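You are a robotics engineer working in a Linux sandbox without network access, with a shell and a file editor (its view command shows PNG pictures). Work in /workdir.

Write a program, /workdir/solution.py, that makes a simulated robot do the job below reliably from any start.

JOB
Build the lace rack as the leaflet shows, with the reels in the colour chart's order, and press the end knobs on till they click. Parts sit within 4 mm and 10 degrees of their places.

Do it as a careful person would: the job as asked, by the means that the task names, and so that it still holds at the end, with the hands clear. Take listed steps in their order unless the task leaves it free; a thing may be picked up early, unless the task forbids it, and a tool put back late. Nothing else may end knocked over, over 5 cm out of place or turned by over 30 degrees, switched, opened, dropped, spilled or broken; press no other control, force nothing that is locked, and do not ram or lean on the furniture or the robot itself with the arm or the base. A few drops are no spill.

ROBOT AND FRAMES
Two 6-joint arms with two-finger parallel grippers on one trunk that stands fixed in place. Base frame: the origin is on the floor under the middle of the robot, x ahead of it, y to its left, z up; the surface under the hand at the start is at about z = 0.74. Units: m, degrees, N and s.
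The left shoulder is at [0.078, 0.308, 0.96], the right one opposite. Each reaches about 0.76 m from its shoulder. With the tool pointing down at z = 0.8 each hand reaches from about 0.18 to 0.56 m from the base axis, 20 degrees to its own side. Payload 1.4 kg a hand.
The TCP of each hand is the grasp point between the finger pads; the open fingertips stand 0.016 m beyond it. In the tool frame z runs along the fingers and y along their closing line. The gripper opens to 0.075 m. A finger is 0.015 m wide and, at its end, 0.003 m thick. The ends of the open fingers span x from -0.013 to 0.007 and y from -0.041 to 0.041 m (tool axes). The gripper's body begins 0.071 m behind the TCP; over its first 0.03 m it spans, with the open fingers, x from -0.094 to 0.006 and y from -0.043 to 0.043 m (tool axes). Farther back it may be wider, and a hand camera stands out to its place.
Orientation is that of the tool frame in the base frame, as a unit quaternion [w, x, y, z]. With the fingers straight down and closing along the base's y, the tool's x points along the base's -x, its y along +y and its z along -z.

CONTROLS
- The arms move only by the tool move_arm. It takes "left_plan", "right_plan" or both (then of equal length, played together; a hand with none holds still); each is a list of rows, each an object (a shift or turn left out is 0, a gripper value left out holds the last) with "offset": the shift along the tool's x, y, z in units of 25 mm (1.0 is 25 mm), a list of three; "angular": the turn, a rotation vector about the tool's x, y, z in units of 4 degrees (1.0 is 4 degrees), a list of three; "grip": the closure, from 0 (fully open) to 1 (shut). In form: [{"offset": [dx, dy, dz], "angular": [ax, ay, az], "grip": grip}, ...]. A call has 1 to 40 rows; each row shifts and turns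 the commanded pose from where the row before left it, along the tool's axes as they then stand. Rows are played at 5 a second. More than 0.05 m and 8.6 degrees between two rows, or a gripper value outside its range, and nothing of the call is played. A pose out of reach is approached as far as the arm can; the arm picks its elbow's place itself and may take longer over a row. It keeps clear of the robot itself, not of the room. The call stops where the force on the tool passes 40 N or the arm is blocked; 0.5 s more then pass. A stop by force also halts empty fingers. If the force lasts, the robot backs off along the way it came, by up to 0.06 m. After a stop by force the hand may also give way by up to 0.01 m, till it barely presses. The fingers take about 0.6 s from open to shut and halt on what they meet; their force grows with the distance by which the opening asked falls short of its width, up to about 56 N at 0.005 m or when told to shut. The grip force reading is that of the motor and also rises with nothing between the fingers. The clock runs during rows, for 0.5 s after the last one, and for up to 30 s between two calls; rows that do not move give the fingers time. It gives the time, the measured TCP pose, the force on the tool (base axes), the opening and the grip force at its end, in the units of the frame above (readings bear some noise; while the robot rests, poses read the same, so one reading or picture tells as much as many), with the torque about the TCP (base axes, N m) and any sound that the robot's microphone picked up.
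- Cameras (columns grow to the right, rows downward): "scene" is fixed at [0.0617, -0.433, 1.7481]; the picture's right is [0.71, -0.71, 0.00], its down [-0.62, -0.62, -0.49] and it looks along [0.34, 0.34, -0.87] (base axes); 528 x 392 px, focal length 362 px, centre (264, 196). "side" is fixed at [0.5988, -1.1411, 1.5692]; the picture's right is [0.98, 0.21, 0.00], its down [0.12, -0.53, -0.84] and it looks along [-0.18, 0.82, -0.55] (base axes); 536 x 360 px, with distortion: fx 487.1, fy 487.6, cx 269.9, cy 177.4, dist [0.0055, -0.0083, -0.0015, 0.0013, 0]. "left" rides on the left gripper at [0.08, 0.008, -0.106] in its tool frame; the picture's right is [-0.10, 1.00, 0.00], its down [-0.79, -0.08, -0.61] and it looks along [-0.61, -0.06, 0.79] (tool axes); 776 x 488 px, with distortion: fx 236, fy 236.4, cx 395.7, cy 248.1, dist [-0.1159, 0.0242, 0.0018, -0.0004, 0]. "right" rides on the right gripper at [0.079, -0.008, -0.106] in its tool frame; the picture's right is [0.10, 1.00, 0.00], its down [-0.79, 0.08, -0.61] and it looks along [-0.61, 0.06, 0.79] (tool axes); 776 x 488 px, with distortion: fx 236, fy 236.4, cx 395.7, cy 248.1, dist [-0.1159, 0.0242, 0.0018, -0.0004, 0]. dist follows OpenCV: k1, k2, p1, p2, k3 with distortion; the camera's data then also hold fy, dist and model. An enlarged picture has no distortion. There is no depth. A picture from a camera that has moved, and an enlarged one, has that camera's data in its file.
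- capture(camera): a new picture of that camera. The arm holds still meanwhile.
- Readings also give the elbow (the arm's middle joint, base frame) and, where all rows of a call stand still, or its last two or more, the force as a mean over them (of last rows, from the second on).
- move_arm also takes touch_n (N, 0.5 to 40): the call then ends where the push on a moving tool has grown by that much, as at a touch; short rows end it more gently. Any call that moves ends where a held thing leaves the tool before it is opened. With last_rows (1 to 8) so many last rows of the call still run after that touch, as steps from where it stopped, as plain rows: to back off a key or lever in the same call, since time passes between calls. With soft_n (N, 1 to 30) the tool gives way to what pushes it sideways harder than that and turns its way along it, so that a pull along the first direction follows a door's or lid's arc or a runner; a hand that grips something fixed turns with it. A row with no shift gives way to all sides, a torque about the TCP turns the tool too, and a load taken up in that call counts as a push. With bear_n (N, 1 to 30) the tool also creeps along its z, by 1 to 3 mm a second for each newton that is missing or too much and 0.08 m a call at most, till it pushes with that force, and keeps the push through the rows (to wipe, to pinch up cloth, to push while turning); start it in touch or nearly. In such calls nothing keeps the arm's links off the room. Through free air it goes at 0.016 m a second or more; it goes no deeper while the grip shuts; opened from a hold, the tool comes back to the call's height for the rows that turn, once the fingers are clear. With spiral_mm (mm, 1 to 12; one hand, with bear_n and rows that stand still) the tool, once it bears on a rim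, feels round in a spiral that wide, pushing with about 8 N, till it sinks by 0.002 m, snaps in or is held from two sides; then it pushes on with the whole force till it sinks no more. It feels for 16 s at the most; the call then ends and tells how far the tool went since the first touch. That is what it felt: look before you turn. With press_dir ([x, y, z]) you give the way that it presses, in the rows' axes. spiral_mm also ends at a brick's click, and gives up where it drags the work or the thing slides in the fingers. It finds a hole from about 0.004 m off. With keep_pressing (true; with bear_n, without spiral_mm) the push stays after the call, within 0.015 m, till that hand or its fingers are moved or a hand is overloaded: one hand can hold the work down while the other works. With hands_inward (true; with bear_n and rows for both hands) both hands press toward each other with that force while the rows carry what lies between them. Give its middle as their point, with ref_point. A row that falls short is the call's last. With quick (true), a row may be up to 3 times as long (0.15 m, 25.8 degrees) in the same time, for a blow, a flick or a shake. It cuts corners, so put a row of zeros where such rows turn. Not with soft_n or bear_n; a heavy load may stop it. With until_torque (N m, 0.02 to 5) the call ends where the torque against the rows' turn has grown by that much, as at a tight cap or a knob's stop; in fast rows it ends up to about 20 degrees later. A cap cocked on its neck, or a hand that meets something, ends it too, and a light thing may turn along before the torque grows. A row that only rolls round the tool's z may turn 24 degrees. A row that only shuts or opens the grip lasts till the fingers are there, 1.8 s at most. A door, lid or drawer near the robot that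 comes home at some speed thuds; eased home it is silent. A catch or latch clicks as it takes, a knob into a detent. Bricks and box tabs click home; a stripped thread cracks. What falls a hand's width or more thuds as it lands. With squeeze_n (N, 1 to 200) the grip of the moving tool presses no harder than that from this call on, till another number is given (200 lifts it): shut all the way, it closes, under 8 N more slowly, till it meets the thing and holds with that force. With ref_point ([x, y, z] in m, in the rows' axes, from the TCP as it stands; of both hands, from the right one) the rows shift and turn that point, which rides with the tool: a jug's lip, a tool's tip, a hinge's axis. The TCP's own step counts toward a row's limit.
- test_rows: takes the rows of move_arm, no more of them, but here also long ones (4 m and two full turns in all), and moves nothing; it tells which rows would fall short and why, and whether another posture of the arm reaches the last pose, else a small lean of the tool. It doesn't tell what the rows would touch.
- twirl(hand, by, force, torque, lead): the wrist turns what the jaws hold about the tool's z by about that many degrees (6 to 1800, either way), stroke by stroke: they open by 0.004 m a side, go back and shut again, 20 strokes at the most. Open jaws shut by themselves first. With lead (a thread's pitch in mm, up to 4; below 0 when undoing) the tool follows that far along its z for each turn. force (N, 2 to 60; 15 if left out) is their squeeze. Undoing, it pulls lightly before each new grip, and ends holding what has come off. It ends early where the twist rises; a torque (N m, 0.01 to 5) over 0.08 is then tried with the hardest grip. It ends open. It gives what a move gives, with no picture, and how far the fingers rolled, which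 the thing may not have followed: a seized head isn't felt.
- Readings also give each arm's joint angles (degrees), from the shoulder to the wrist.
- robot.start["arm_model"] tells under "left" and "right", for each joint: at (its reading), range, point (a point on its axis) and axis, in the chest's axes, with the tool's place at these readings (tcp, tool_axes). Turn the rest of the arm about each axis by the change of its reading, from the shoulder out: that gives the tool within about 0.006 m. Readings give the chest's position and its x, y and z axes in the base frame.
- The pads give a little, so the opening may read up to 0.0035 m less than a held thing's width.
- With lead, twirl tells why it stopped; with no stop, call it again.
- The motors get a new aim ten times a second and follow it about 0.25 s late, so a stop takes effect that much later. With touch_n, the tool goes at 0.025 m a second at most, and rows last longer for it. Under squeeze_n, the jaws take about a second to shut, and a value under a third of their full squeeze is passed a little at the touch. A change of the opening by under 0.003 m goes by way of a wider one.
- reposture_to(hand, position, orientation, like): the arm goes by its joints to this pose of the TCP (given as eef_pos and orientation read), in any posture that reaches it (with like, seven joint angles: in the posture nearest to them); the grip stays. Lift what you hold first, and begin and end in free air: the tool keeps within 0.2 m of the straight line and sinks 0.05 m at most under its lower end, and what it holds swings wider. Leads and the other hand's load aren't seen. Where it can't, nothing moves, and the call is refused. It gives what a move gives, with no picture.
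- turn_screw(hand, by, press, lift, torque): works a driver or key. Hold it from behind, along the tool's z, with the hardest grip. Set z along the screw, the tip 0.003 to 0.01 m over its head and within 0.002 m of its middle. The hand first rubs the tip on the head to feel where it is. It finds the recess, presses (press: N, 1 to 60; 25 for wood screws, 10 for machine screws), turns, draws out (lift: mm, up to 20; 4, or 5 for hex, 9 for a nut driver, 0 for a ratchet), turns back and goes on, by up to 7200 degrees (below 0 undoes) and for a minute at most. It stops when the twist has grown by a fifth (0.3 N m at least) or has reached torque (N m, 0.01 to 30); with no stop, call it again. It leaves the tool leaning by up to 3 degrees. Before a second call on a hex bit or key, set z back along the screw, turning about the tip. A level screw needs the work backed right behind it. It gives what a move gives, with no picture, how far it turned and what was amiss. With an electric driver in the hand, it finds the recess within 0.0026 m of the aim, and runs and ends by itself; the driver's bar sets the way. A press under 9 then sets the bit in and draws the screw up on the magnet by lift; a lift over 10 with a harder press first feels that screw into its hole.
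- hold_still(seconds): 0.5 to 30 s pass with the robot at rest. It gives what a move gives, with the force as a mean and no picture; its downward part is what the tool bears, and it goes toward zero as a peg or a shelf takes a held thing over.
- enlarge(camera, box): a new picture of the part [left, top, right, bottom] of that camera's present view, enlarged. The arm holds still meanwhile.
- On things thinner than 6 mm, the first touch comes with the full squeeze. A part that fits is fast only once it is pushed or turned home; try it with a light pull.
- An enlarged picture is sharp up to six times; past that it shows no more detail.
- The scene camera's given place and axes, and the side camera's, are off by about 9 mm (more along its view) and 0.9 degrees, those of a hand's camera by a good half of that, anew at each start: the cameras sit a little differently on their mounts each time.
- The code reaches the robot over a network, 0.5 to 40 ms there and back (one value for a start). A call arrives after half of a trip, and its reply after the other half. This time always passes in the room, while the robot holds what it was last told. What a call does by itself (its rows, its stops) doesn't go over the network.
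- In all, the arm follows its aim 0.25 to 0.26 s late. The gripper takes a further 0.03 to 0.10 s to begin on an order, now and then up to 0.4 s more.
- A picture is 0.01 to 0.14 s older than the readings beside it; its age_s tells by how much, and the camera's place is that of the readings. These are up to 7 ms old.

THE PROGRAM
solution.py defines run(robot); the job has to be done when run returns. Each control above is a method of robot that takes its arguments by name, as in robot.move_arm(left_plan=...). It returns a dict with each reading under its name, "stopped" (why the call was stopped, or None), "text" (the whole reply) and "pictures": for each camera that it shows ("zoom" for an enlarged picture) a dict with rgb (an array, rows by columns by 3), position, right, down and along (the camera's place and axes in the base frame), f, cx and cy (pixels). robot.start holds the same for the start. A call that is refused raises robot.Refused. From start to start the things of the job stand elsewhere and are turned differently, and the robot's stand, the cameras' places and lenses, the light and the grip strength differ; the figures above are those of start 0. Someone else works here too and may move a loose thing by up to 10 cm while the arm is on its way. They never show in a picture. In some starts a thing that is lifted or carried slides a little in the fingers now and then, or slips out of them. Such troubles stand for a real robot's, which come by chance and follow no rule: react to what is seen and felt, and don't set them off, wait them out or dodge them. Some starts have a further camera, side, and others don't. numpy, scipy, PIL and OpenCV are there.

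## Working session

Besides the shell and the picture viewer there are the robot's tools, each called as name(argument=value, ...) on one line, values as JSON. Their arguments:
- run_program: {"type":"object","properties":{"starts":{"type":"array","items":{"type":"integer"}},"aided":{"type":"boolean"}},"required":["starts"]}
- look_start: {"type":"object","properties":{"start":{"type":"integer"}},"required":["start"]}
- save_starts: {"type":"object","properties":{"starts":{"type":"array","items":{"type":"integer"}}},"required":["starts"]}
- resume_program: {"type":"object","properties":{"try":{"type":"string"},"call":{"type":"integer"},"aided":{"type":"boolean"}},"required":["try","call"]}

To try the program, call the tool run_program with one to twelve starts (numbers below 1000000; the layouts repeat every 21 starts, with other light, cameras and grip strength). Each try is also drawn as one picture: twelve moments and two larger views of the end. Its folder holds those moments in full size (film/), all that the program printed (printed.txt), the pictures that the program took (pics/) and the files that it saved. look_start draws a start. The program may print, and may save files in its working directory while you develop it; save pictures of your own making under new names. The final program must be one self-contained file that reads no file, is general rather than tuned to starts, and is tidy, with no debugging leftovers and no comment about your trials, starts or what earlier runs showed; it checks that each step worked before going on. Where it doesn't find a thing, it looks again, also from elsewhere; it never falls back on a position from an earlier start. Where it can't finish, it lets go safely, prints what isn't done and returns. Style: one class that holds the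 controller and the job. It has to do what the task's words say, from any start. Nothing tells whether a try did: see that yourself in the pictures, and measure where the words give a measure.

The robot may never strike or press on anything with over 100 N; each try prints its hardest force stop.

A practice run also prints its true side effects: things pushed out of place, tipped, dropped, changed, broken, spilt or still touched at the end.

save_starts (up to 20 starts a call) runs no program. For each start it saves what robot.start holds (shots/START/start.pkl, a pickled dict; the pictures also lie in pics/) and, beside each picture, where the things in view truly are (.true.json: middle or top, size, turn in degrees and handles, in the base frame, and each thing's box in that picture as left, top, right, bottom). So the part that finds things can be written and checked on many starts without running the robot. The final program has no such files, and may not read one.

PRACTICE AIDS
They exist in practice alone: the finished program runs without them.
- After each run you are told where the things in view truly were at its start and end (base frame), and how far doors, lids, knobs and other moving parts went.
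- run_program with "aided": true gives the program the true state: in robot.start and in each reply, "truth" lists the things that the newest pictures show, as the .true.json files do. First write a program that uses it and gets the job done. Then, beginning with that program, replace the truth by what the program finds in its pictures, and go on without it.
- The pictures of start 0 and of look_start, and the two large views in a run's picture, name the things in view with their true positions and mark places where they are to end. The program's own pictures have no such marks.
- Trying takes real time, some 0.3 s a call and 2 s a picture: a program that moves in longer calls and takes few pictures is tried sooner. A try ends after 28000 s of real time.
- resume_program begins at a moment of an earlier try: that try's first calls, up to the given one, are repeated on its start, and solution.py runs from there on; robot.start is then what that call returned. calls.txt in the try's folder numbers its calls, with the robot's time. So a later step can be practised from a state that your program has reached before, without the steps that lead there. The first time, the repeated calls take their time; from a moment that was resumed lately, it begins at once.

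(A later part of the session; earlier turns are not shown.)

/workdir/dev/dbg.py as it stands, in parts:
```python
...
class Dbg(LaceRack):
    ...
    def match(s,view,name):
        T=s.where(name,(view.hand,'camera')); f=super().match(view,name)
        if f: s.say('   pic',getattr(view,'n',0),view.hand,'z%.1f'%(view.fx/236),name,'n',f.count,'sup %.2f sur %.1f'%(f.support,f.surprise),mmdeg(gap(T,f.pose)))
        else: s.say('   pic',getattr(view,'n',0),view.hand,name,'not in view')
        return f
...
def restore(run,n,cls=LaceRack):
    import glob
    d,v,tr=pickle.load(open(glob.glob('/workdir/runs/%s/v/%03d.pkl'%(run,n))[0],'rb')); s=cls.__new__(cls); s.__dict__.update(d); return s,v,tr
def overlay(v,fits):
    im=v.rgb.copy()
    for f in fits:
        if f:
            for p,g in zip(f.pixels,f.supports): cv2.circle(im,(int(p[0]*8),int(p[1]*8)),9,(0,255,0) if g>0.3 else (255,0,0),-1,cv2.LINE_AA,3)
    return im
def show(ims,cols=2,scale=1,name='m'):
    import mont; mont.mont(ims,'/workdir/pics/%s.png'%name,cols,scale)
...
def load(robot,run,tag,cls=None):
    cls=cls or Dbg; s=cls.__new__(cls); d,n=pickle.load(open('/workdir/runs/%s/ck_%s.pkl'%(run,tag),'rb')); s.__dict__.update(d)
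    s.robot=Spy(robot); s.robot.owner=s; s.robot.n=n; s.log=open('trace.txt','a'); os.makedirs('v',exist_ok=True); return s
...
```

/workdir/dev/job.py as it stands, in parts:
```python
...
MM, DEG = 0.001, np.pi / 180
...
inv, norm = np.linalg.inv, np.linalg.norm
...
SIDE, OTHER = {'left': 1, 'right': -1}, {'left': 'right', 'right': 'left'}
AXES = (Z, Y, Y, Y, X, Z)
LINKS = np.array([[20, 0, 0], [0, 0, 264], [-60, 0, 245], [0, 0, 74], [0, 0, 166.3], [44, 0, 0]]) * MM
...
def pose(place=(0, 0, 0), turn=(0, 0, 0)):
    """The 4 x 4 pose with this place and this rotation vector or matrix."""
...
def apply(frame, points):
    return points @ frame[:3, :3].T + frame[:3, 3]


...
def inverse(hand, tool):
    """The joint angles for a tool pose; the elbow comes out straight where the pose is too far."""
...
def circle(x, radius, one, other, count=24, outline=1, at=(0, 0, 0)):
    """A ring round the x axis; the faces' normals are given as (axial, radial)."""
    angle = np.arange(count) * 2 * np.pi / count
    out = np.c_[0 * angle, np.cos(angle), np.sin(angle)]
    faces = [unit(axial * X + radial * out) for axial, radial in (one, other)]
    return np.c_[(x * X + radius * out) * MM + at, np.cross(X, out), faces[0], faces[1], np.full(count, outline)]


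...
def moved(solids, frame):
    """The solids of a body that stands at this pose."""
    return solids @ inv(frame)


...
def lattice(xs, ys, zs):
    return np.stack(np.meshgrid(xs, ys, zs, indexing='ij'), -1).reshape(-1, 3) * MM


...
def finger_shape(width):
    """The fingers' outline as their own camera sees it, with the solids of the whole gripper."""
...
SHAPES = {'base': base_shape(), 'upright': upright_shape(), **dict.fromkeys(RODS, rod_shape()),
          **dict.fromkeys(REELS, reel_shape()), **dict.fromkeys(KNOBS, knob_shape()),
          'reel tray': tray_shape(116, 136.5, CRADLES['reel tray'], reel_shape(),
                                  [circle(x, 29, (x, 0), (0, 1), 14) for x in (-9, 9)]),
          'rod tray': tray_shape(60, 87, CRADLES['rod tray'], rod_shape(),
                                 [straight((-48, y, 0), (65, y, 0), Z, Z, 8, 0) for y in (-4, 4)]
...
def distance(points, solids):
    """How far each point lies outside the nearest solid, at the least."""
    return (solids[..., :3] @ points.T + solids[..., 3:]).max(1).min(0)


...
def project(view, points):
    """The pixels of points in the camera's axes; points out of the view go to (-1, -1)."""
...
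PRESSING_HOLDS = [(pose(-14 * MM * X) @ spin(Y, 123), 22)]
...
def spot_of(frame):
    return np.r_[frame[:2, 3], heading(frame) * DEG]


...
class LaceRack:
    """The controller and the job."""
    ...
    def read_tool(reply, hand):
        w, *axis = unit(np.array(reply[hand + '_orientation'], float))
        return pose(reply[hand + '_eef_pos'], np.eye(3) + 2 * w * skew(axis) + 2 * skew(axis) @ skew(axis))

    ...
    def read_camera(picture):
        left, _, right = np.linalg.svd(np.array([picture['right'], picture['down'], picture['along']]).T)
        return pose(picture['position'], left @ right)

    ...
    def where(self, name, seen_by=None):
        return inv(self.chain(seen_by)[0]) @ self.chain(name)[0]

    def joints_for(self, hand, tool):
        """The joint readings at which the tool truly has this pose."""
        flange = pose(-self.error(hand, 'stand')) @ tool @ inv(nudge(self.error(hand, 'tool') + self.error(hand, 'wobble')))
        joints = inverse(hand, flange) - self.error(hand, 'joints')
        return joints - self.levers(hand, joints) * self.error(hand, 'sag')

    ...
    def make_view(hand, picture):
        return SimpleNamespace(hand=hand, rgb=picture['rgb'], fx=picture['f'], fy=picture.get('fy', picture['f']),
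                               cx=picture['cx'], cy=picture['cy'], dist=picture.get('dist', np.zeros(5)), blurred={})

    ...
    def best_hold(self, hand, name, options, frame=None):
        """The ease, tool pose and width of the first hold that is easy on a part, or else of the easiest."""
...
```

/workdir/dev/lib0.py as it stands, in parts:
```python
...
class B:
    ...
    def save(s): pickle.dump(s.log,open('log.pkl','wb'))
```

```bash
cd /workdir/dev; awk '/STEP the third knob/{f=1} f' ../runs/021_start105/trace.txt | cut -c1-150 | grep -v candidate | awk '!($1==prev && /z1.0 third knob/ && c++>3){print} {if($1!=prev)c=0; prev=$1}' | grep -v "not in view" | head -75; cat > sv2.py <<'E'
from dbg import *
import sys
ims=[]
for spec in sys.argv[1:]:
    run,n,names=spec.split(':'); s,v,_=restore(run,int(n),Off); ims.append(overlay(v,[s.match(v,k) for k in names.split(',') if k]))
show(ims,2 if len(ims)>1 else 1,0.8 if len(ims)>4 else 1)
E
python3 sv2.py "021_start112:194:second knob" "021_start112:195:second knob" "021_start112:207:second knob,pink,upright" "021_start112:203:second knob,pink,upright"
```

```text
  909 642 STEP the third knob
  934 654    pic 197 left z1.0 third knob n 63 sup 0.59 sur 1.1 [-1.1  1.8 -0.5  0.   0.  -5.1]
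  934 654    pic 198 left z1.0 third knob n 64 sup 0.42 sur 0.9 [-1.4  0.3 -1.7  0.1  0.1  2.9]
  934 654    pic 197 left z1.0 third knob n 66 sup 0.71 sur 0.5 [ 0.8 -1.2 -1.9 -0.   0.  -0.1]
  934 654    pic 198 left z1.0 third knob n 61 sup 0.77 sur 0.6 [ 1.7 -1.   0.7  0.1  0.  -0.1]
  934 654    pic 199 left z1.0 third knob n 42 sup 0.52 sur 0.4 [ 2.9 -0.   0.1 -0.  -0.   0.1]
  934 654 PICK third knob left 0.7524
  943 657    pic 200 left z4.5 third knob n 63 sup 0.61 sur 1.5 [ 0.9  1.2 -3.4  0.  -0.  -0. ]
  945 659    pic 201 left z4.8 third knob n 60 sup 0.80 sur 1.1 [ 0.5  0.1 -1.2  0.   0.   0.1]
  946 660 at grasp third knob [ 0.9 -1.1 -1.1  0.3 -0.   0. ]
  950 663    pic 202 left z4.9 third knob n 38 sup 0.82 sur 0.9 [ 0.7  0.3  1.1 -0.1  0.5  0.1]
  950 663    pic 202 left z4.9 third knob n 38 sup 0.80 sur 0.5 [ 0.9  0.4  1.7 -0.   0.7  0.3]
  950 663 knob to [325. -90.] 0.5365
  965 664   >> ["left hand out of reach, approached as far as the arm can: row 40 (row 40: the arm would meet the robot's body; short by 0.004 m and 0
  965 665   >> ["left hand out of reach, approached as far as the arm can: row 1 (row 1: the arm would meet the robot's body; short by 0.008 m and 1.0
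  965 666    pic 203 left z1.9 base n 83 sup 0.73 sur 1.4 [-0.2 -0.8  1.   0.2 -0.2 -0.1]
  965 666    pic 203 left z1.9 third knob n 39 sup 0.81 sur 1.0 [0.4 0.  0.6 0.  0.  0.2]
  965 666    pic 203 left z1.9 third knob n 39 sup 0.83 sur 0.7 [ 0.8  0.   1.9  0.5 -0.6  0.3]
  970 670    pic 204 left z4.3 third knob n 64 sup 0.60 sur 3.1 [-2.8 -7.1  4.   0.1 -0.  -0.2]
  976 671 PICK third knob right 1.8356
  982 674    pic 205 right z4.9 third knob n 56 sup 0.38 sur 0.9 [ 0.2 -1.6 -0.8  0.  -0.1 -0.1]
  982 674 TROUBLE the third knob is not where it was
  987 676 STEP the third knob
 1002 684    pic 207 right z1.0 third knob n 42 sup 0.73 sur 0.4 [ 1.  -0.7 -0.5 -0.  -0.  -0.8]
 1002 684    pic 206 right z1.0 third knob n 42 sup 0.59 sur 1.0 [ 2.3  0.5 -0.2  0.  -0.1 -1.6]
 1002 684    pic 207 right z1.0 third knob n 70 sup 0.70 sur 0.3 [-0.   1.6  0.9 -0.   0.  -0.1]
 1002 684    pic 206 right z1.0 third knob n 70 sup 0.69 sur 1.0 [ 0.2 -2.5 -0.9  0.   0.  -0.1]
 1002 684    pic 206 right z1.0 third knob n 70 sup 0.70 sur 0.2 [-0.1  1.1  0.3 -0.  -0.   0. ]
 1002 684 PICK third knob right 1.7963
 1010 687    pic 209 right z4.9 third knob n 56 sup 0.85 sur 1.1 [-0.2 -1.6 -1.5 -0.   0.1  0. ]
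 1011 689    pic 210 right z4.9 third knob n 56 sup 0.05 sur 1.2 [ 0.1  1.2  0.9  0.  -0.   0. ]
 1011 689 TROUBLE the third knob is not where it was
 1017 691 STEP the third knob
 1031 699    pic 213 right z1.0 third knob n 70 sup 0.87 sur 0.3 [ 0.3  0.1 -0.8  0.   0.   0.1]
 1031 699    pic 212 right z1.0 third knob n 70 sup 0.90 sur 0.3 [ 0.2 -0.2  0.3 -0.  -0.1  0. ]
 1031 699    pic 213 right z1.0 third knob n 58 sup 0.45 sur 0.4 [-1.4 -0.7 -0.1 -0.  -0.   1.2]
 1031 699    pic 212 right z1.0 third knob n 42 sup 0.58 sur 0.8 [ 1.5  0.4 -0.1  0.  -0.1  1.2]
 1031 699    pic 211 right z1.0 third knob n 58 sup 0.55 sur 0.5 [-0.9  2.5 -0.4  0.1  0.   1.4]
 1031 699 PICK third knob right 1.7769
 1040 702    pic 214 right z4.9 third knob n 70 sup 0.84 sur 1.8 [-0.8  1.4 -2.8 -0.   0.   0.1]
 1041 704    pic 215 right z4.9 third knob n 70 sup 0.89 sur 0.8 [-0.7  0.6  0.2 -0.  -0.1  0.1]
 1043 705   >> ['the right forearm leant on something, up to 5 N']
 1044 706   >> ['the right forearm leant on something, up to 9 N']
 1044 707   >> ['the right forearm leant on something, up to 12 N']
 1045 708   >> ['the right forearm leant on something, up to 14 N']
 1046 709   >> ['the right forearm leant on something, up to 14 N']
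 1046 709 at grasp third knob [ 2.7  5.8  1.4 -0.8  1.4 -1.2]
 1047 710   >> ['the right forearm leant on something, up to 10 N']
 1049 711   >> ['the right forearm leant on something, up to 9 N']
 1049 712    pic 216 right z4.9 third knob n 45 sup 0.92 sur 0.7 [ 0.1  1.1 -0.1 -0.1 -0.4  0.8]
 1049 712    pic 216 right z4.9 third knob n 46 sup 0.93 sur 0.5 [ 0.3  1.1 -0.  -0.1 -0.8  1.1]
 1049 712 ease 1.7229
 1062 717    pic 217 left z2.3 upright n 104 sup 0.32 sur 2.9 [ 2.8 -1.  -0.3 -0.   0.3 -0.1]
 1062 717    pic 217 left z2.3 high rod n 32 sup 0.32 sur 0.6 [ 0.7  0.1 -0.1 -0.   0.  -0.1]
 1064 719 head [ 0.1  0.3  0.3 -0.2  0.3 -0.6]
 1067 722    pic 218 left z1.5 upright n 105 sup 0.34 sur 2.7 [ 1.5 -0.2  0.8  0.1  0.5  0.2]
 1067 722    pic 218 left z1.5 high rod n 19 sup 0.34 sur 0.6 [ 0.8  0.2  0.4  0.   0.  -0.1]
 1067 722    pic 218 left z1.5 third knob n 29 sup 0.76 sur 0.9 [-1.4 -0.6  0.8  0.  -0.1  0.6]
 1067 722    pic 218 left z1.5 grey n 59 sup 0.47 sur 1.2 [-0.3  1.1 -1.5  0.   0.9  0.5]
 1067 723    pic 219 right z1.5 upright n 44 sup 0.75 sur 1.3 [ 1.7 -0.1 -0.2  0.1 -0.   0.2]
 1067 723    pic 219 right z1.5 base n 89 sup 0.65 sur 1.2 [-0.5 -0.4 -0.2  0.1  0.1 -0.1]
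 1067 723    pic 219 right z1.5 third knob n 46 sup 0.76 sur 0.7 [ 0.1 -0.1  0.2  0.   0.1 -0.3]
 1067 723    pic 219 right z1.5 third knob n 46 sup 0.80 sur 0.5 [ 0.8 -0.3  0.   0.1  0.6 -1.9]
 1067 723    pic 219 right z1.5 grey n 68 sup 0.17 sur 2.0 [-0.8  0.8  0.9 -0.  -0.5  0.4]
 1067 723    pic 219 right z1.5 high rod n 11 sup 0.39 sur 1.2 [-0.2 -0.4  0.3  0.  -0.4 -0.4]
 1067 724    pic 220 right z3.9 grey n 68 sup 0.07 sur 0.7 [-0.3  0.2  0.3  0.  -0.2  0.2]
 1067 724    pic 220 right z3.9 high rod n 11 sup 0.34 sur 1.2 [-0.4  0.3  0.2 -0.  -0.3  0.4]
 1067 724    pic 220 right z3.9 third knob n 43 sup 0.69 sur 0.2 [ 0.1  0.  -0.1 -0.   0.  -0. ]
 1067 724    pic 220 right z3.9 third knob n 42 sup 0.71 sur 0.9 [-1.  -0.1 -0.1  0.2  1.6 -1.7]
 1067 724 knob [21.   4.  32.4] [-1.   5.6  5.1 -0.7 -0.3 -0.2]
 1069 726    pic 221 right z2.2 upright n 33 sup 0.64 sur 1.3 [ 0.6 -0.5 -1.4 -0.1 -0.1  0.1]
 1069 726    pic 221 right z2.2 third knob n 46 sup 0.62 sur 0.7 [-0.3 -0.   0.   0.   0.3 -0.4]
 1069 726    pic 221 right z2.2 third knob n 46 sup 0.67 sur 0.7 [-0.8 -0.2 -0.1  0.1  1.4 -1.6]
 1069 726    pic 221 right z2.2 grey n 48 sup 0.15 sur 0.7 [-0.5  0.3  0.4 -0.  -0.2  0.2]
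 1069 726 knob [11.   0.9 -0.1]
   pic 194 left z1.5 second knob n 45 sup 0.68 sur 1.3 [ 0.  -0.1 -0.4  0.  -0.3  0.2]
   pic 195 left z4.8 second knob n 70 sup 0.43 sur 1.8 [-0.9  5.3 -3.   0.  -0.   0. ]
   pic 207 right z1.9 second knob n 36 sup 0.33 sur 1.8 [3.  1.2 1.9 0.1 0.2 0. ]
   pic 207 right z1.9 pink n 86 sup 0.37 sur 2.7 [-2.  -3.1  0.3 -0.2  0.1 -0.2]
   pic 207 right z1.9 upright n 53 sup 0.53 sur 2.4 [ 0.7 -1.  -2.8 -0.2 -0.  -0.1]
   pic 203 left z1.5 second knob n 26 sup 0.78 sur 1.1 [-1.7  0.2  0.8  0.   0.5 -0.4]
   pic 203 left z1.5 pink n 61 sup 0.68 sur 2.3 [ 0.4 -0.  -3.7  0.   2.1 -0.6]
   pic 203 left z1.5 upright n 85 sup 0.66 sur 1.9 [ 0.2 -0.4  0.1 -0.1  0.4 -0.2]
```

```bash
cd /workdir/dev; python3 sv2.py "021_start112:194:second knob" "021_start112:195:second knob" "021_start112:207:second knob,pink,upright" "021_start105:204:third knob" "021_start105:205:third knob" "021_start105:210:third knob" "021_start105:217:upright,high rod" "021_start105:220:grey,high rod,third knob" >/dev/null
```

```text
(no output)
```

View /workdir/pics/m.png

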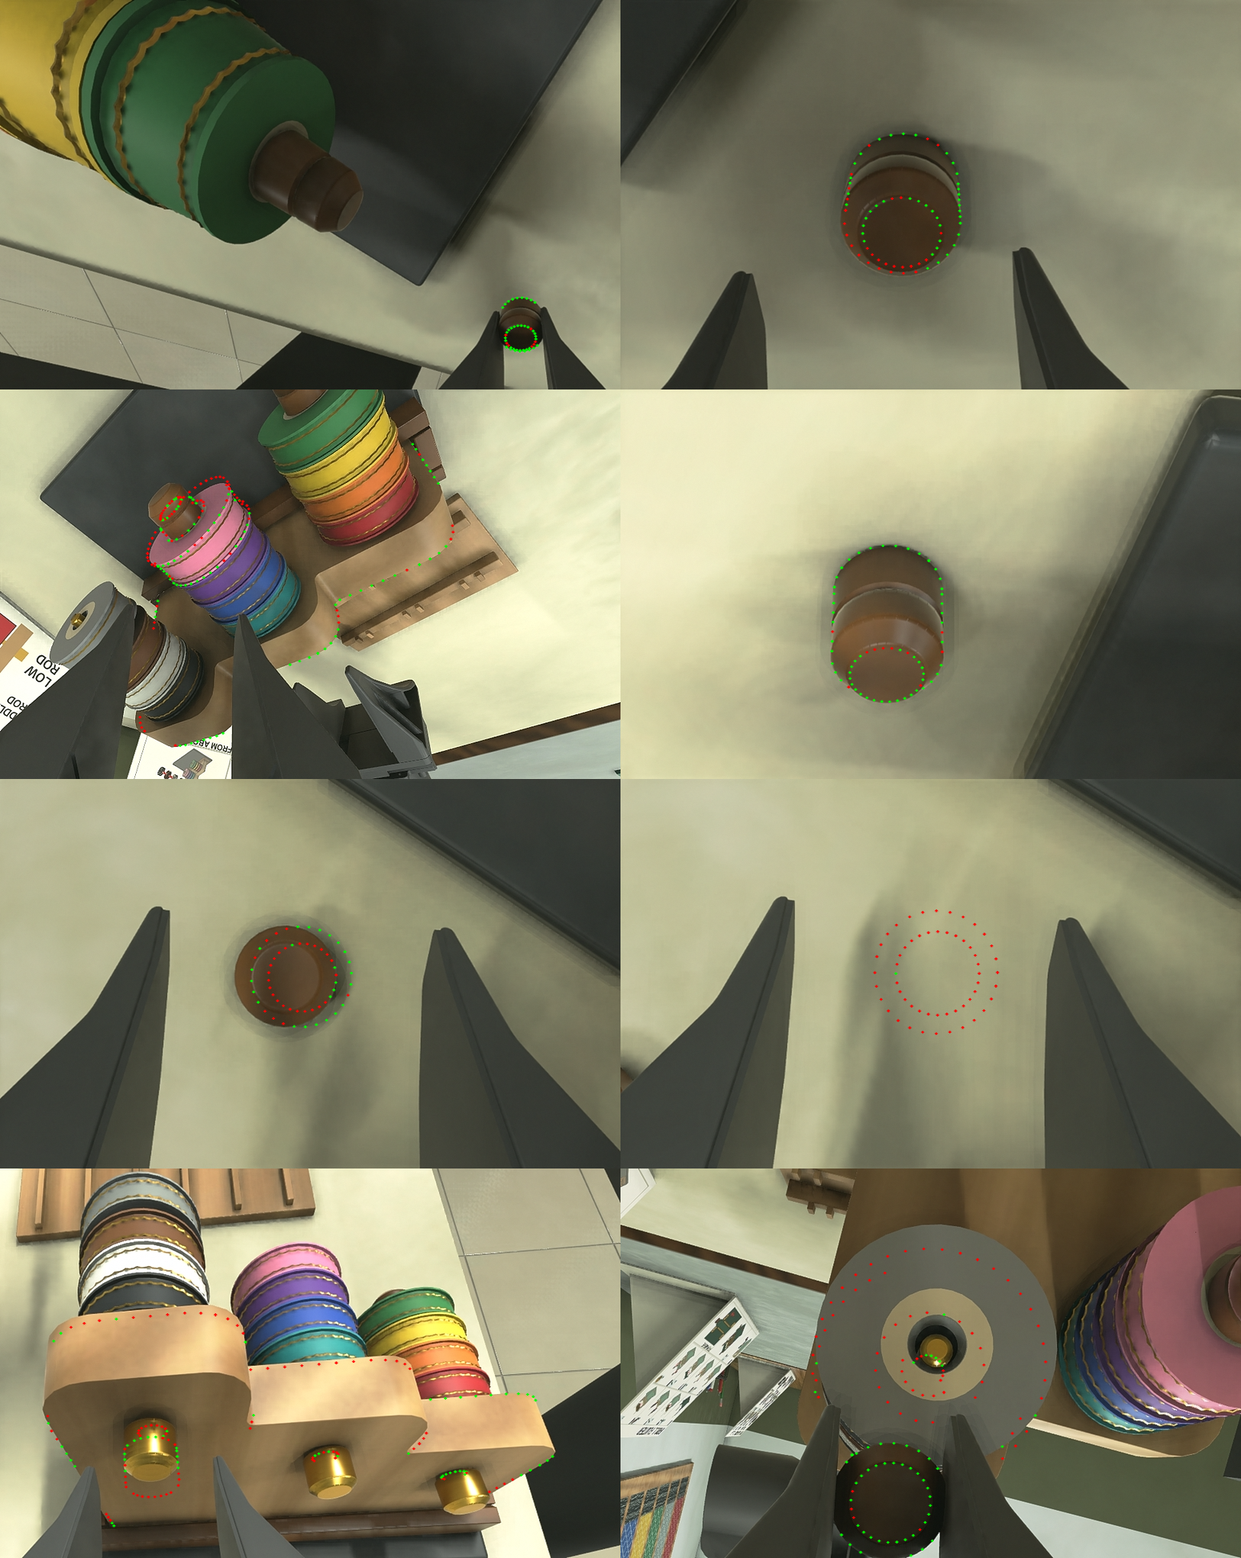

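```bash
cd /workdir/dev; cat > a.py <<'E'
from dbg import *
def frames(hand,j):
    turn, place = np.eye(3), np.array([0.06, 0.3 * SIDE[hand], 0.96]); out=[]
    for i in range(6):
        turn = turn @ cv2.Rodrigues(AXES[i] * j[i])[0]; out.append(pose(place,turn)); place = place + turn @ LINKS[i]
    return out
s,v,tr=restore('021_start105',215)
print('knob',s.where('third knob')[:3,3]/MM,'base',spot_of(s.where('base'))*[1000,1000,57.3])
e,g,w=s.best_hold('right','third knob',PRESSING_HOLDS); T=s.where('third knob')@g; j=s.joints_for('right',T); print(j/DEG, T[:3,2]*10)
F=frames('right',j)
for i in range(1,6):
    P=apply(F[i],np.linspace(0,1,6)[:,None]*LINKS[i]); 
    d={n:distance(P,moved(SHAPES[n].solids,s.where(n))).min()/MM for n in s.known}; k=min(d,key=d.get); print(i,F[i][:3,3]/MM,k,d[k], 'table',P[:,2].min()/MM-740)
P=apply(T,finger_shape(0.042).skin); d={n:distance(P,moved(SHAPES[n].solids,s.where(n))).min()/MM for n in s.known}; print(sorted(d.items(),key=lambda t:t[1])[:4])
s,v,tr=restore('021_start105',203); print(s.arms['left'].joints/DEG, s.where('left')[:3,3]/MM,[f[:3,3]/MM for f in frames('left',s.arms['left'].joints)])
s,v,tr=restore('021_start112',194); print(s.arms['left'].joints/DEG, s.where('left')[:3,3]/MM,[f[:3,3]/MM for f in frames('left',s.arms['left'].joints)])
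E
python3 a.py; ls ../runs/021_start105/film; cat ../runs/021_start105/printed.txt
```

```text
knob [ 268.9 -172.7  750.5] base [403.7  41.3 -89.2]
[ 52.7  42.9 115.5  45.4  22.8 -37.3] [ 0.7 -5.4 -8.4]
1 [  72.1 -284.1  960. ] third knob 213.70449771372085 table 220.0
2 [ 180.9 -141.2 1153.5] upright 104.12992870710403 table 207.77240027172957
3 [269.4 -25.  947.8] green 76.10765716436907 table 140.0826224735364
4 [251.3 -48.8 880.1] third knob 24.10078639728244 table -0.14754504723214268
5 [ 265.  -137.1  739.9] third knob -0.30958627262434035 table -0.14754504723214268
[('third knob', np.float64(10.216300354377038)), ('base', np.float64(17.545839717750923)), ('green', np.float64(23.645865468767227)), ('first knob', np.float64(29.418215634755004))]
[-64.7  41.   85.6  38.2 -33.4 -69.6] [313.6 -97.9 828.3] [array([ 60., 300., 960.]), array([ 68.5, 281.9, 960. ]), array([ 142.4,  125.3, 1159.3]), array([ 241.7,  -84.9, 1061.4]), array([ 250. , -102.5,  990. ]), array([348.3, -96.3, 856. ])]
[-69.3  60.4  52.1  62.6   1.6  80.3] [ 276.9 -149.3  808.2] [array([ 60., 300., 960.]), array([ 67.1, 281.3, 960. ]), array([ 148.1,   66.6, 1090.5]), array([ 236.1, -166.7, 1052.4]), array([ 238.4, -172.6,  978.7]), array([ 239.1, -187.6,  813.1])]
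00_0s.png
01_38s.png
02_98s.png
03_127s.png
04_179s.png
05_255s.png
06_354s.png
07_487s.png
08_674s.png
09_790s.png
10_940s.png
11_1099s.png
the upright: the arm stopped: stopped in row 4 (right hand): the held thing left the tool; the commanded pose is now the measured one
the upright: the base is not where it was
the third knob: the third knob is not where it was
the third knob: the third knob is not where it was
The lace rack is built.
```

View /workdir/runs/021_start105/film.png

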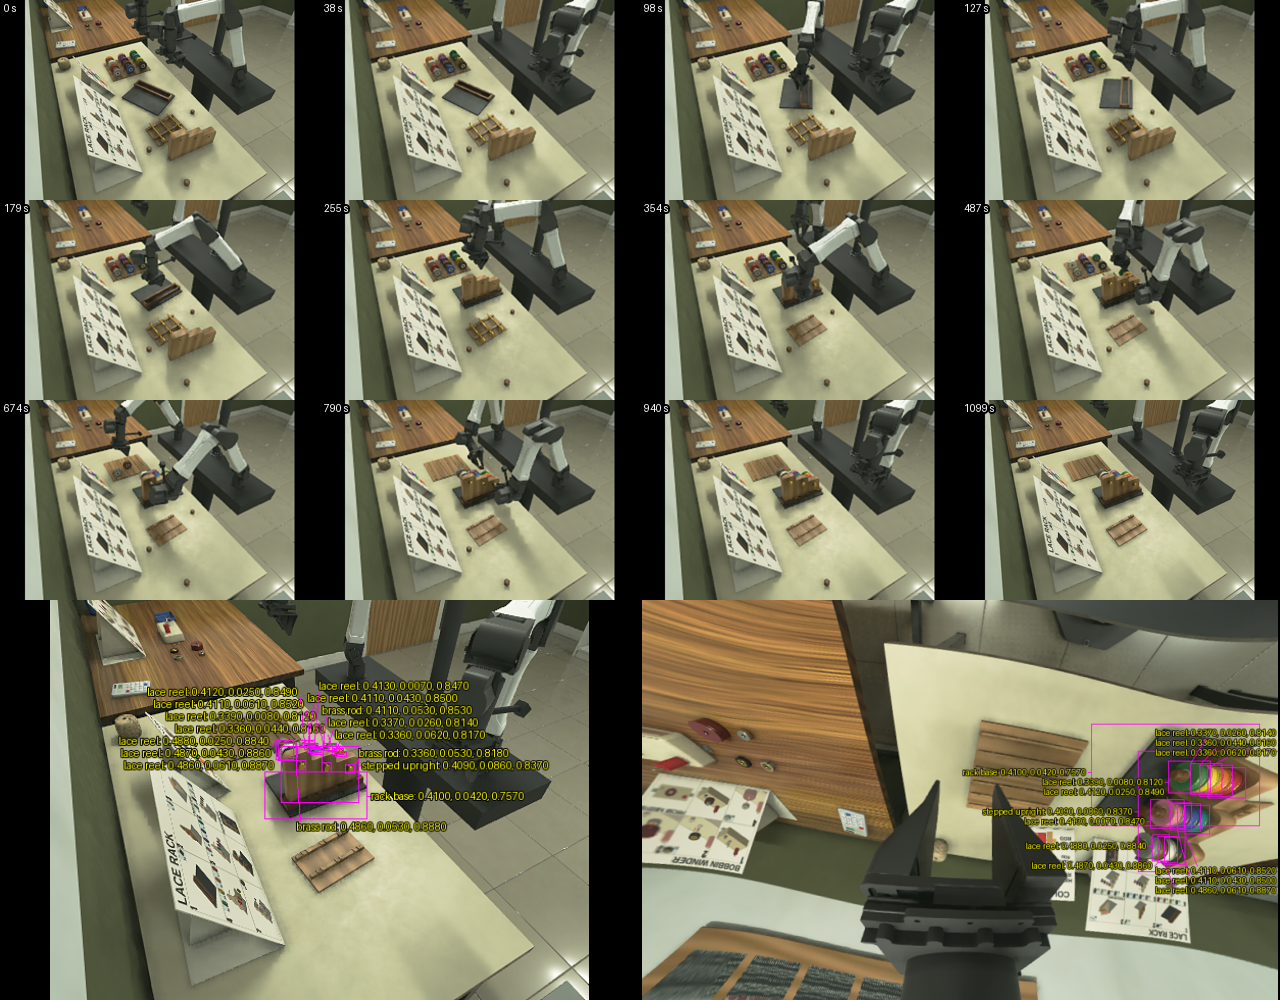

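```bash
cd /workdir/dev; ls ../runs/00[2-6]*/pics | grep -E "zoom|side|scene" | head -30; ls ../shots/0 ../shots/0/pics; python3 - <<'E'
from PIL import Image
a=Image.open('/workdir/start0/pics/000_side.png'); b=Image.open('/workdir/runs/021_start105/film/04_179s.png'); c=Image.open('/workdir/runs/021_start105/film/08_674s.png'); print(a.size,b.size)
W=Image.new('RGB',(1600,1200)); W.paste(b.crop((150,0,450,220)).resize((800,587),Image.LANCZOS),(0,0)); W.paste(c.crop((150,0,450,220)).resize((800,587),Image.LANCZOS),(800,0)); W.paste(a.resize((900,604),Image.LANCZOS),(0,590))
W.save('/workdir/pics/m.png')
E
```

```text
000_scene.json
000_scene.png
000_side.json
000_side.png
001_zoom.json
001_zoom.png
002_zoom.json
002_zoom.png
003_zoom.json
003_zoom.png
004_zoom.json
004_zoom.png
005_zoom.json
005_zoom.png
006_zoom.json
006_zoom.png
007_zoom.json
007_zoom.png
008_zoom.json
008_zoom.png
009_zoom.json
009_zoom.png
010_zoom.json
010_zoom.png
000_scene.json
000_scene.png
000_side.json
000_side.png
001_zoom.json
001_zoom.png
../shots/0:
pics
start.pkl

../shots/0/pics:
000_left.json
000_left.png
000_left.true.json
000_right.json
000_right.png
000_right.true.json
000_scene.json
000_scene.png
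000_scene.true.json
000_side.json
000_side.png
000_side.true.json
(536, 360) (640, 400)
```

View /workdir/pics/m.png

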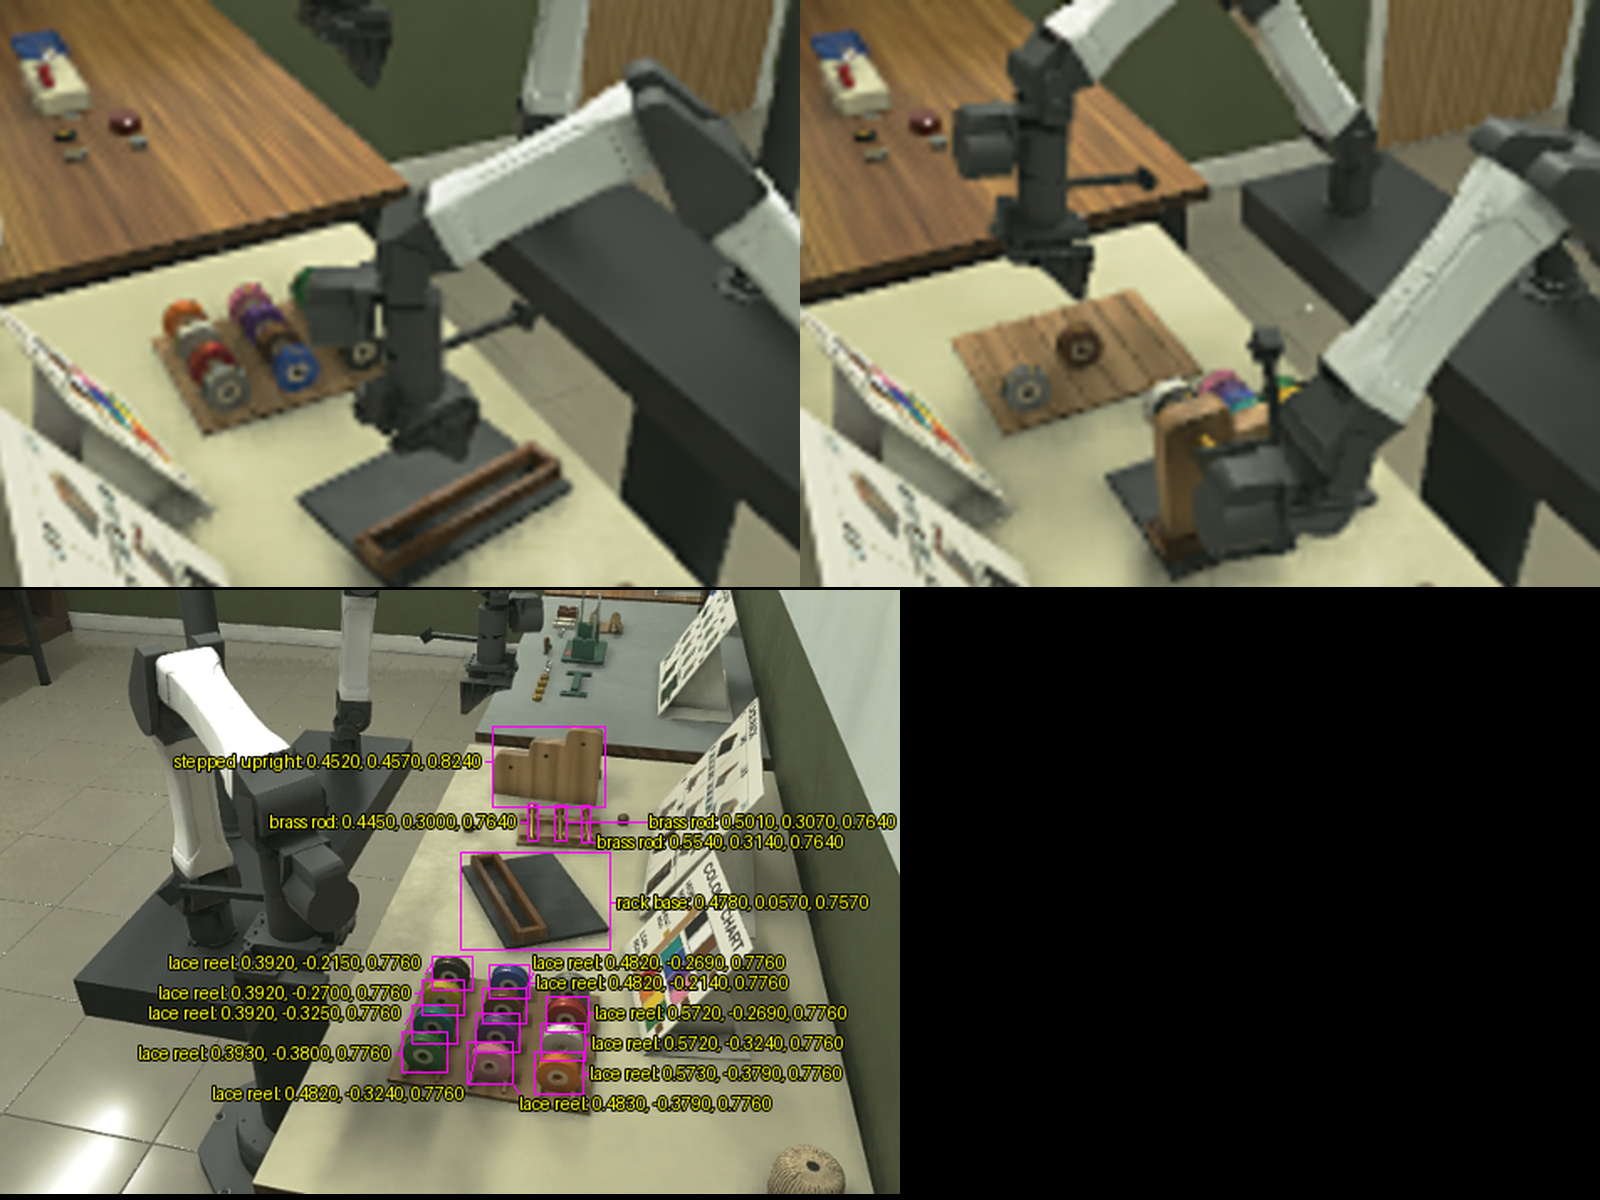

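```bash
cd /workdir/dev; cat > a.py <<'E'
from dbg import *
def frames(hand,j):
    turn, place = np.eye(3), np.array([0.06, 0.3 * SIDE[hand], 0.96]); out=[]
    for i in range(6):
        turn = turn @ cv2.Rodrigues(AXES[i] * j[i])[0]; out.append(pose(place,turn)); place = place + turn @ LINKS[i]
    return out
ims=[]
for st,cam,hand in ((0,'side','right'),(0,'side','left'),(0,'scene','left'),(3,'scene','left'),(4,'side','right'),(5,'side','right'),(6,'side','right')):
    d=pickle.load(open('/workdir/shots/%d/start.pkl'%st,'rb'))
    if cam not in d['pictures']: continue
    p=d['pictures'][cam]; v=LaceRack.make_view(cam,p); C=LaceRack.read_camera(p)
    j=inverse(hand,LaceRack.read_tool(d,hand)); F=frames(hand,j); k=4
    im=cv2.resize(p['rgb'],None,fx=k,fy=k,interpolation=cv2.INTER_CUBIC)
    balls=[(F[2],(-60,0,z),36) for z in (60,150,245)]+[(F[3],(x,0,74),33) for x in (0,-40,-65)]+[(F[4],(0,0,z),30) for z in (40,)]+[(F[1],(0,0,264),40)]
    P=[]
    for f,q,r in balls:
        c=apply(inv(C),apply(f,np.array(q)*MM)); u=project(v,c[None])[0]; P.append(u)
        if u[0]>0: cv2.circle(im,tuple(int(x) for x in (u+.5)*k),int(r*MM*v.fx/c[2]*k),(255,255,0),1,cv2.LINE_AA)
    deck=lattice((-100,0,100,150),(-450,-300,0,300,450),(890,))
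    for u in project(v,apply(inv(C),deck)): cv2.circle(im,tuple(int(x) for x in (u+.5)*k),3,(255,0,0),-1)
    c=(P[3]*k).astype(int)
    if c[0]>0:
        x0=max(c[0]-450,0); y0=max(c[1]-330,0); ims.append(np.ascontiguousarray(im[y0:y0+600,x0:x0+760]))
show(ims[:4],2,1)
E
python3 a.py
```

```text
(no output)
```

View /workdir/pics/m.png

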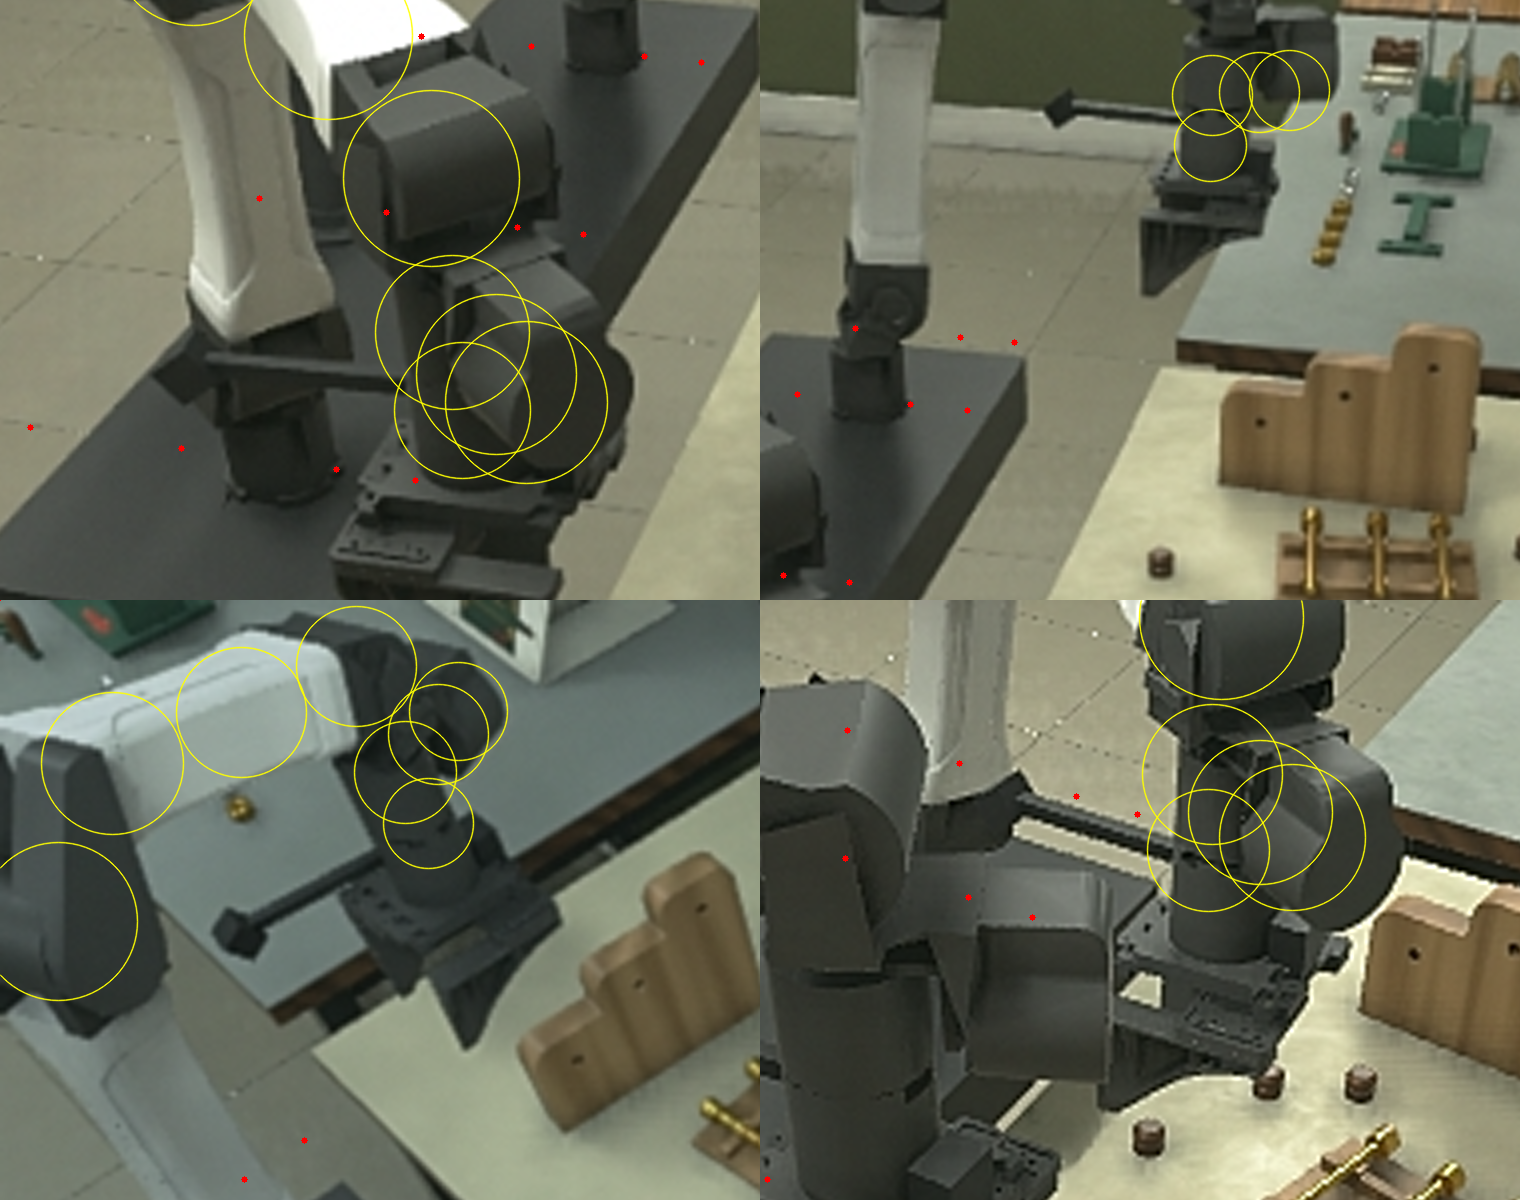

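```bash
cd /workdir/dev; grep -E "yellow|pink" ../runs/021_start105/trace.txt | grep -E "pic (8[5-9]|9[01]|12[6-9]|13[0-2]) " | cut -c11-120;  grep -E "green" ../runs/021_start112/trace.txt | grep -E "pic 10[3-9] " | cut -c11-120; python3 sv2.py "021_start105:88:yellow" "021_start105:89:yellow" "021_start105:129:pink" "021_start105:130:pink" "021_start112:104:green" "021_start112:105:green" >/dev/null
```

```text
   pic 86 right z4.7 yellow n 82 sup 0.86 sur 0.3 [ 0.2 -0.4  0.1 -0.  -0.  -0.2]
   pic 87 right z4.5 yellow n 80 sup 0.89 sur 0.4 [ 0.5 -0.1  0.  -0.  -0.1  0. ]
   pic 88 right z4.2 yellow n 45 sup 0.78 sur 0.7 [-0.5  0.1  0.5  0.2  0.9  0.3]
   pic 88 right z4.2 yellow n 45 sup 0.78 sur 0.4 [-0.5  0.   0.5  0.2  0.9  0.3]
   pic 89 right z1.0 yellow n 45 sup 0.38 sur 0.7 [-0.1 -0.  -0.1 -0.   0.2  0.1]
   pic 89 right z1.0 yellow n 48 sup 0.62 sur 1.1 [-0.1 -1.  -4.  -2.4 -0.5  0.9]
   pic 90 left z1.8 yellow n 78 sup 0.64 sur 1.9 [ 1.1 -1.2  1.3 -0.4 -0.8 -0.8]
   pic 91 right z2.8 yellow n 53 sup 0.83 sur 1.8 [ 0.3  0.   0.6 -0.  -0.1 -0.5]
   pic 91 right z2.8 yellow n 53 sup 0.89 sur 0.7 [ 0.4 -0.8  1.9 -0.3 -0.2 -0.6]
   pic 127 right z4.6 pink n 82 sup 0.89 sur 0.5 [ 0.7 -0.4 -0.6 -0.  -0.1 -0.1]
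   pic 128 right z4.5 pink n 82 sup 0.87 sur 0.2 [ 0.1  0.1  0.1  0.  -0.  -0. ]
   pic 129 right z4.2 pink n 45 sup 0.83 sur 0.2 [-0.   0.2  0.1  0.1  0.  -0.2]
   pic 129 right z4.2 pink n 45 sup 0.83 sur 0.1 [-0.   0.2  0.1  0.2 -0.  -0.2]
   pic 130 right z1.0 pink n 46 sup 0.42 sur 0.4 [ 0.  -0.1  0.2 -0.   0.   0. ]
   pic 130 right z1.0 pink n 53 sup 0.75 sur 0.6 [ 0.4 -2.2 -0.7 -2.6 -0.8  0.1]
   pic 131 left z1.8 pink n 61 sup 0.54 sur 0.5 [-0.4  0.  -0.3  0.   0.1  0.2]
   pic 132 right z2.9 pink n 53 sup 0.92 sur 1.4 [-0.1  0.4  0.   0.3  0.4 -0.3]
   pic 132 right z2.9 pink n 53 sup 0.92 sur 0.3 [-0.1  0.5 -0.1  0.6  0.4 -0.4]
   pic 103 right z4.7 green n 62 sup 0.87 sur 1.1 [ 2.  -1.4 -0.1 -0.1 -0.3 -0.1]
   pic 104 right z4.5 green n 62 sup 0.87 sur 0.4 [ 0.2 -0.2  0.4 -0.  -0.  -0. ]
   pic 105 right z4.2 green n 43 sup 0.39 sur 1.0 [ 0.7  0.7 -0.4  0.5 -0.7 -1. ]
   pic 105 right z4.2 green n 43 sup 0.72 sur 1.9 [ 0.6 -0.1 -7.6 -1.3 -0.4 -1.2]
   pic 106 right z1.0 green n 43 sup 0.70 sur 0.8 [ 0.1 -0.1  0.4 -0.1  0.   0.1]
   pic 106 right z1.0 green n 43 sup 0.69 sur 0.7 [-0.   0.1 -2.4  0.   0.4 -0. ]
   pic 107 left z1.7 green n 69 sup 0.58 sur 0.9 [-0.6  0.1 -0.6  0.   0.1  0.2]
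   pic 108 right z3.0 green n 43 sup 0.70 sur 0.3 [ 0.  -0.1 -0.  -0.  -0.1 -0. ]
   pic 108 right z3.0 green n 43 sup 0.66 sur 0.3 [ 0.   0.3 -1.2  0.1 -0.1 -0.1]
   pic 109 right z1.5 green n 64 sup 0.77 sur 0.7 [ 0.3  0.2 -0.5  0.   1.6  1.1]
```

View /workdir/pics/m.png

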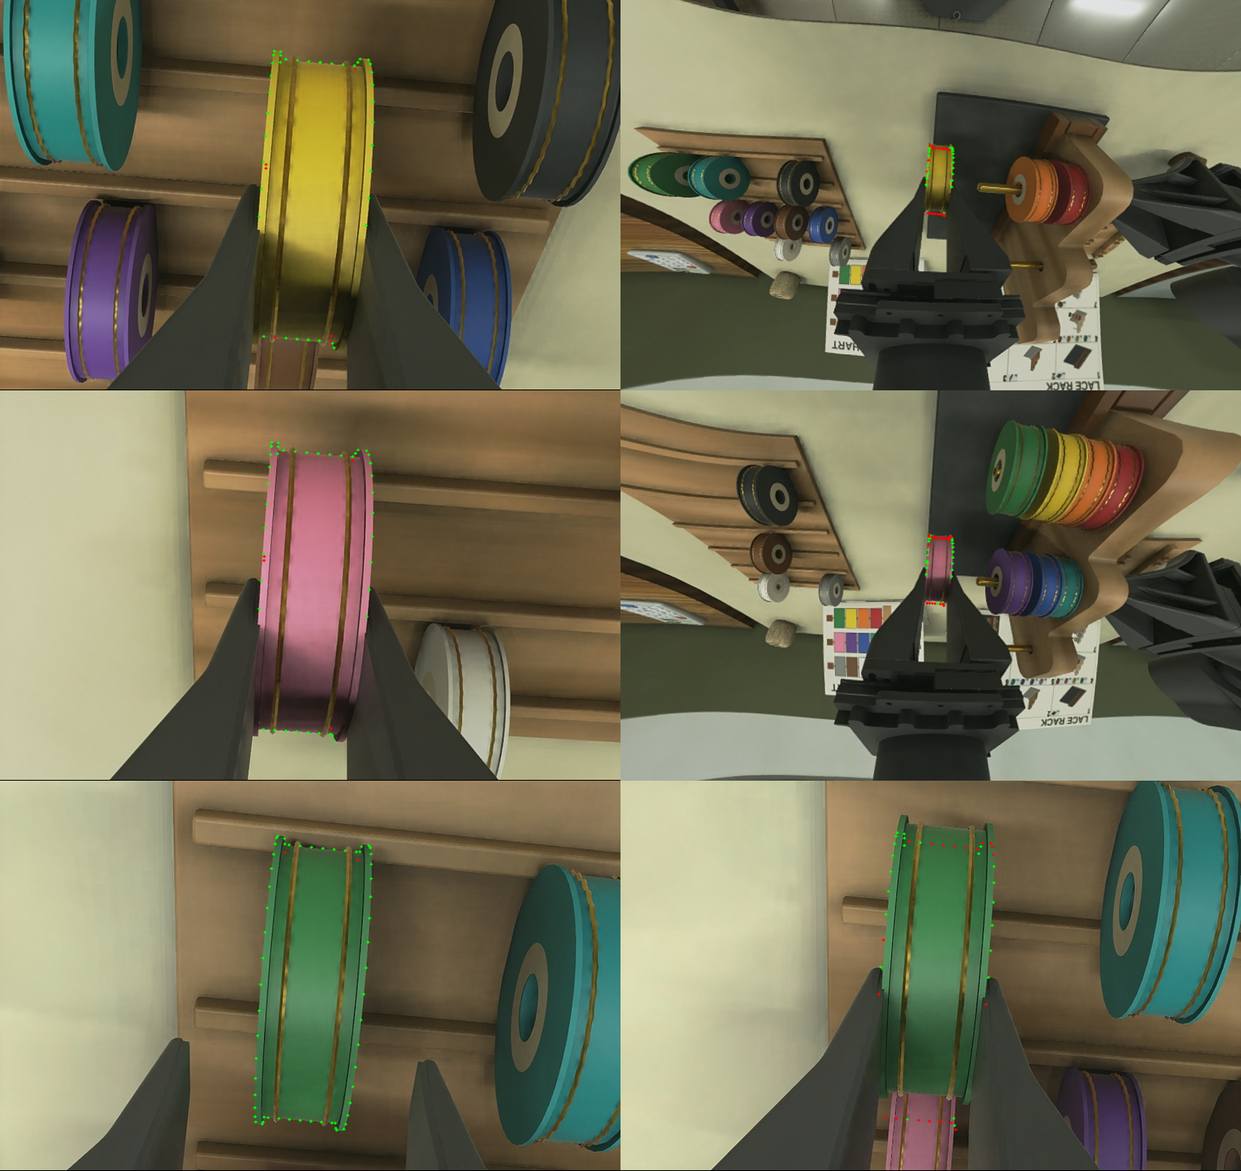

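```bash
cd /workdir/dev; cat > a.py <<'E'
from dbg import *
ims=[]
for st in range(20):
    d=pickle.load(open('/workdir/shots/%d/start.pkl'%st,'rb'))
    p=d['pictures']['scene']; v=LaceRack.make_view('s',p); C=LaceRack.read_camera(p)
    G=lattice(np.arange(850,150,-3),np.arange(750,-700,-3),[740]); u=project(v,apply(inv(C),G)).astype(np.float32).reshape(234,-1,2)
    im=cv2.remap(p['rgb'],u[...,0],u[...,1],cv2.INTER_LINEAR)
    for x in (250,600): im[(850-x)//3,::4]=(255,0,0)
    im[::4,250]=(255,0,0); cv2.putText(im,str(st),(5,25),0,0.8,(255,255,0),2)
    ims.append(im)
show(ims,4,0.85)
E
python3 a.py
```

```text
(no output)
```

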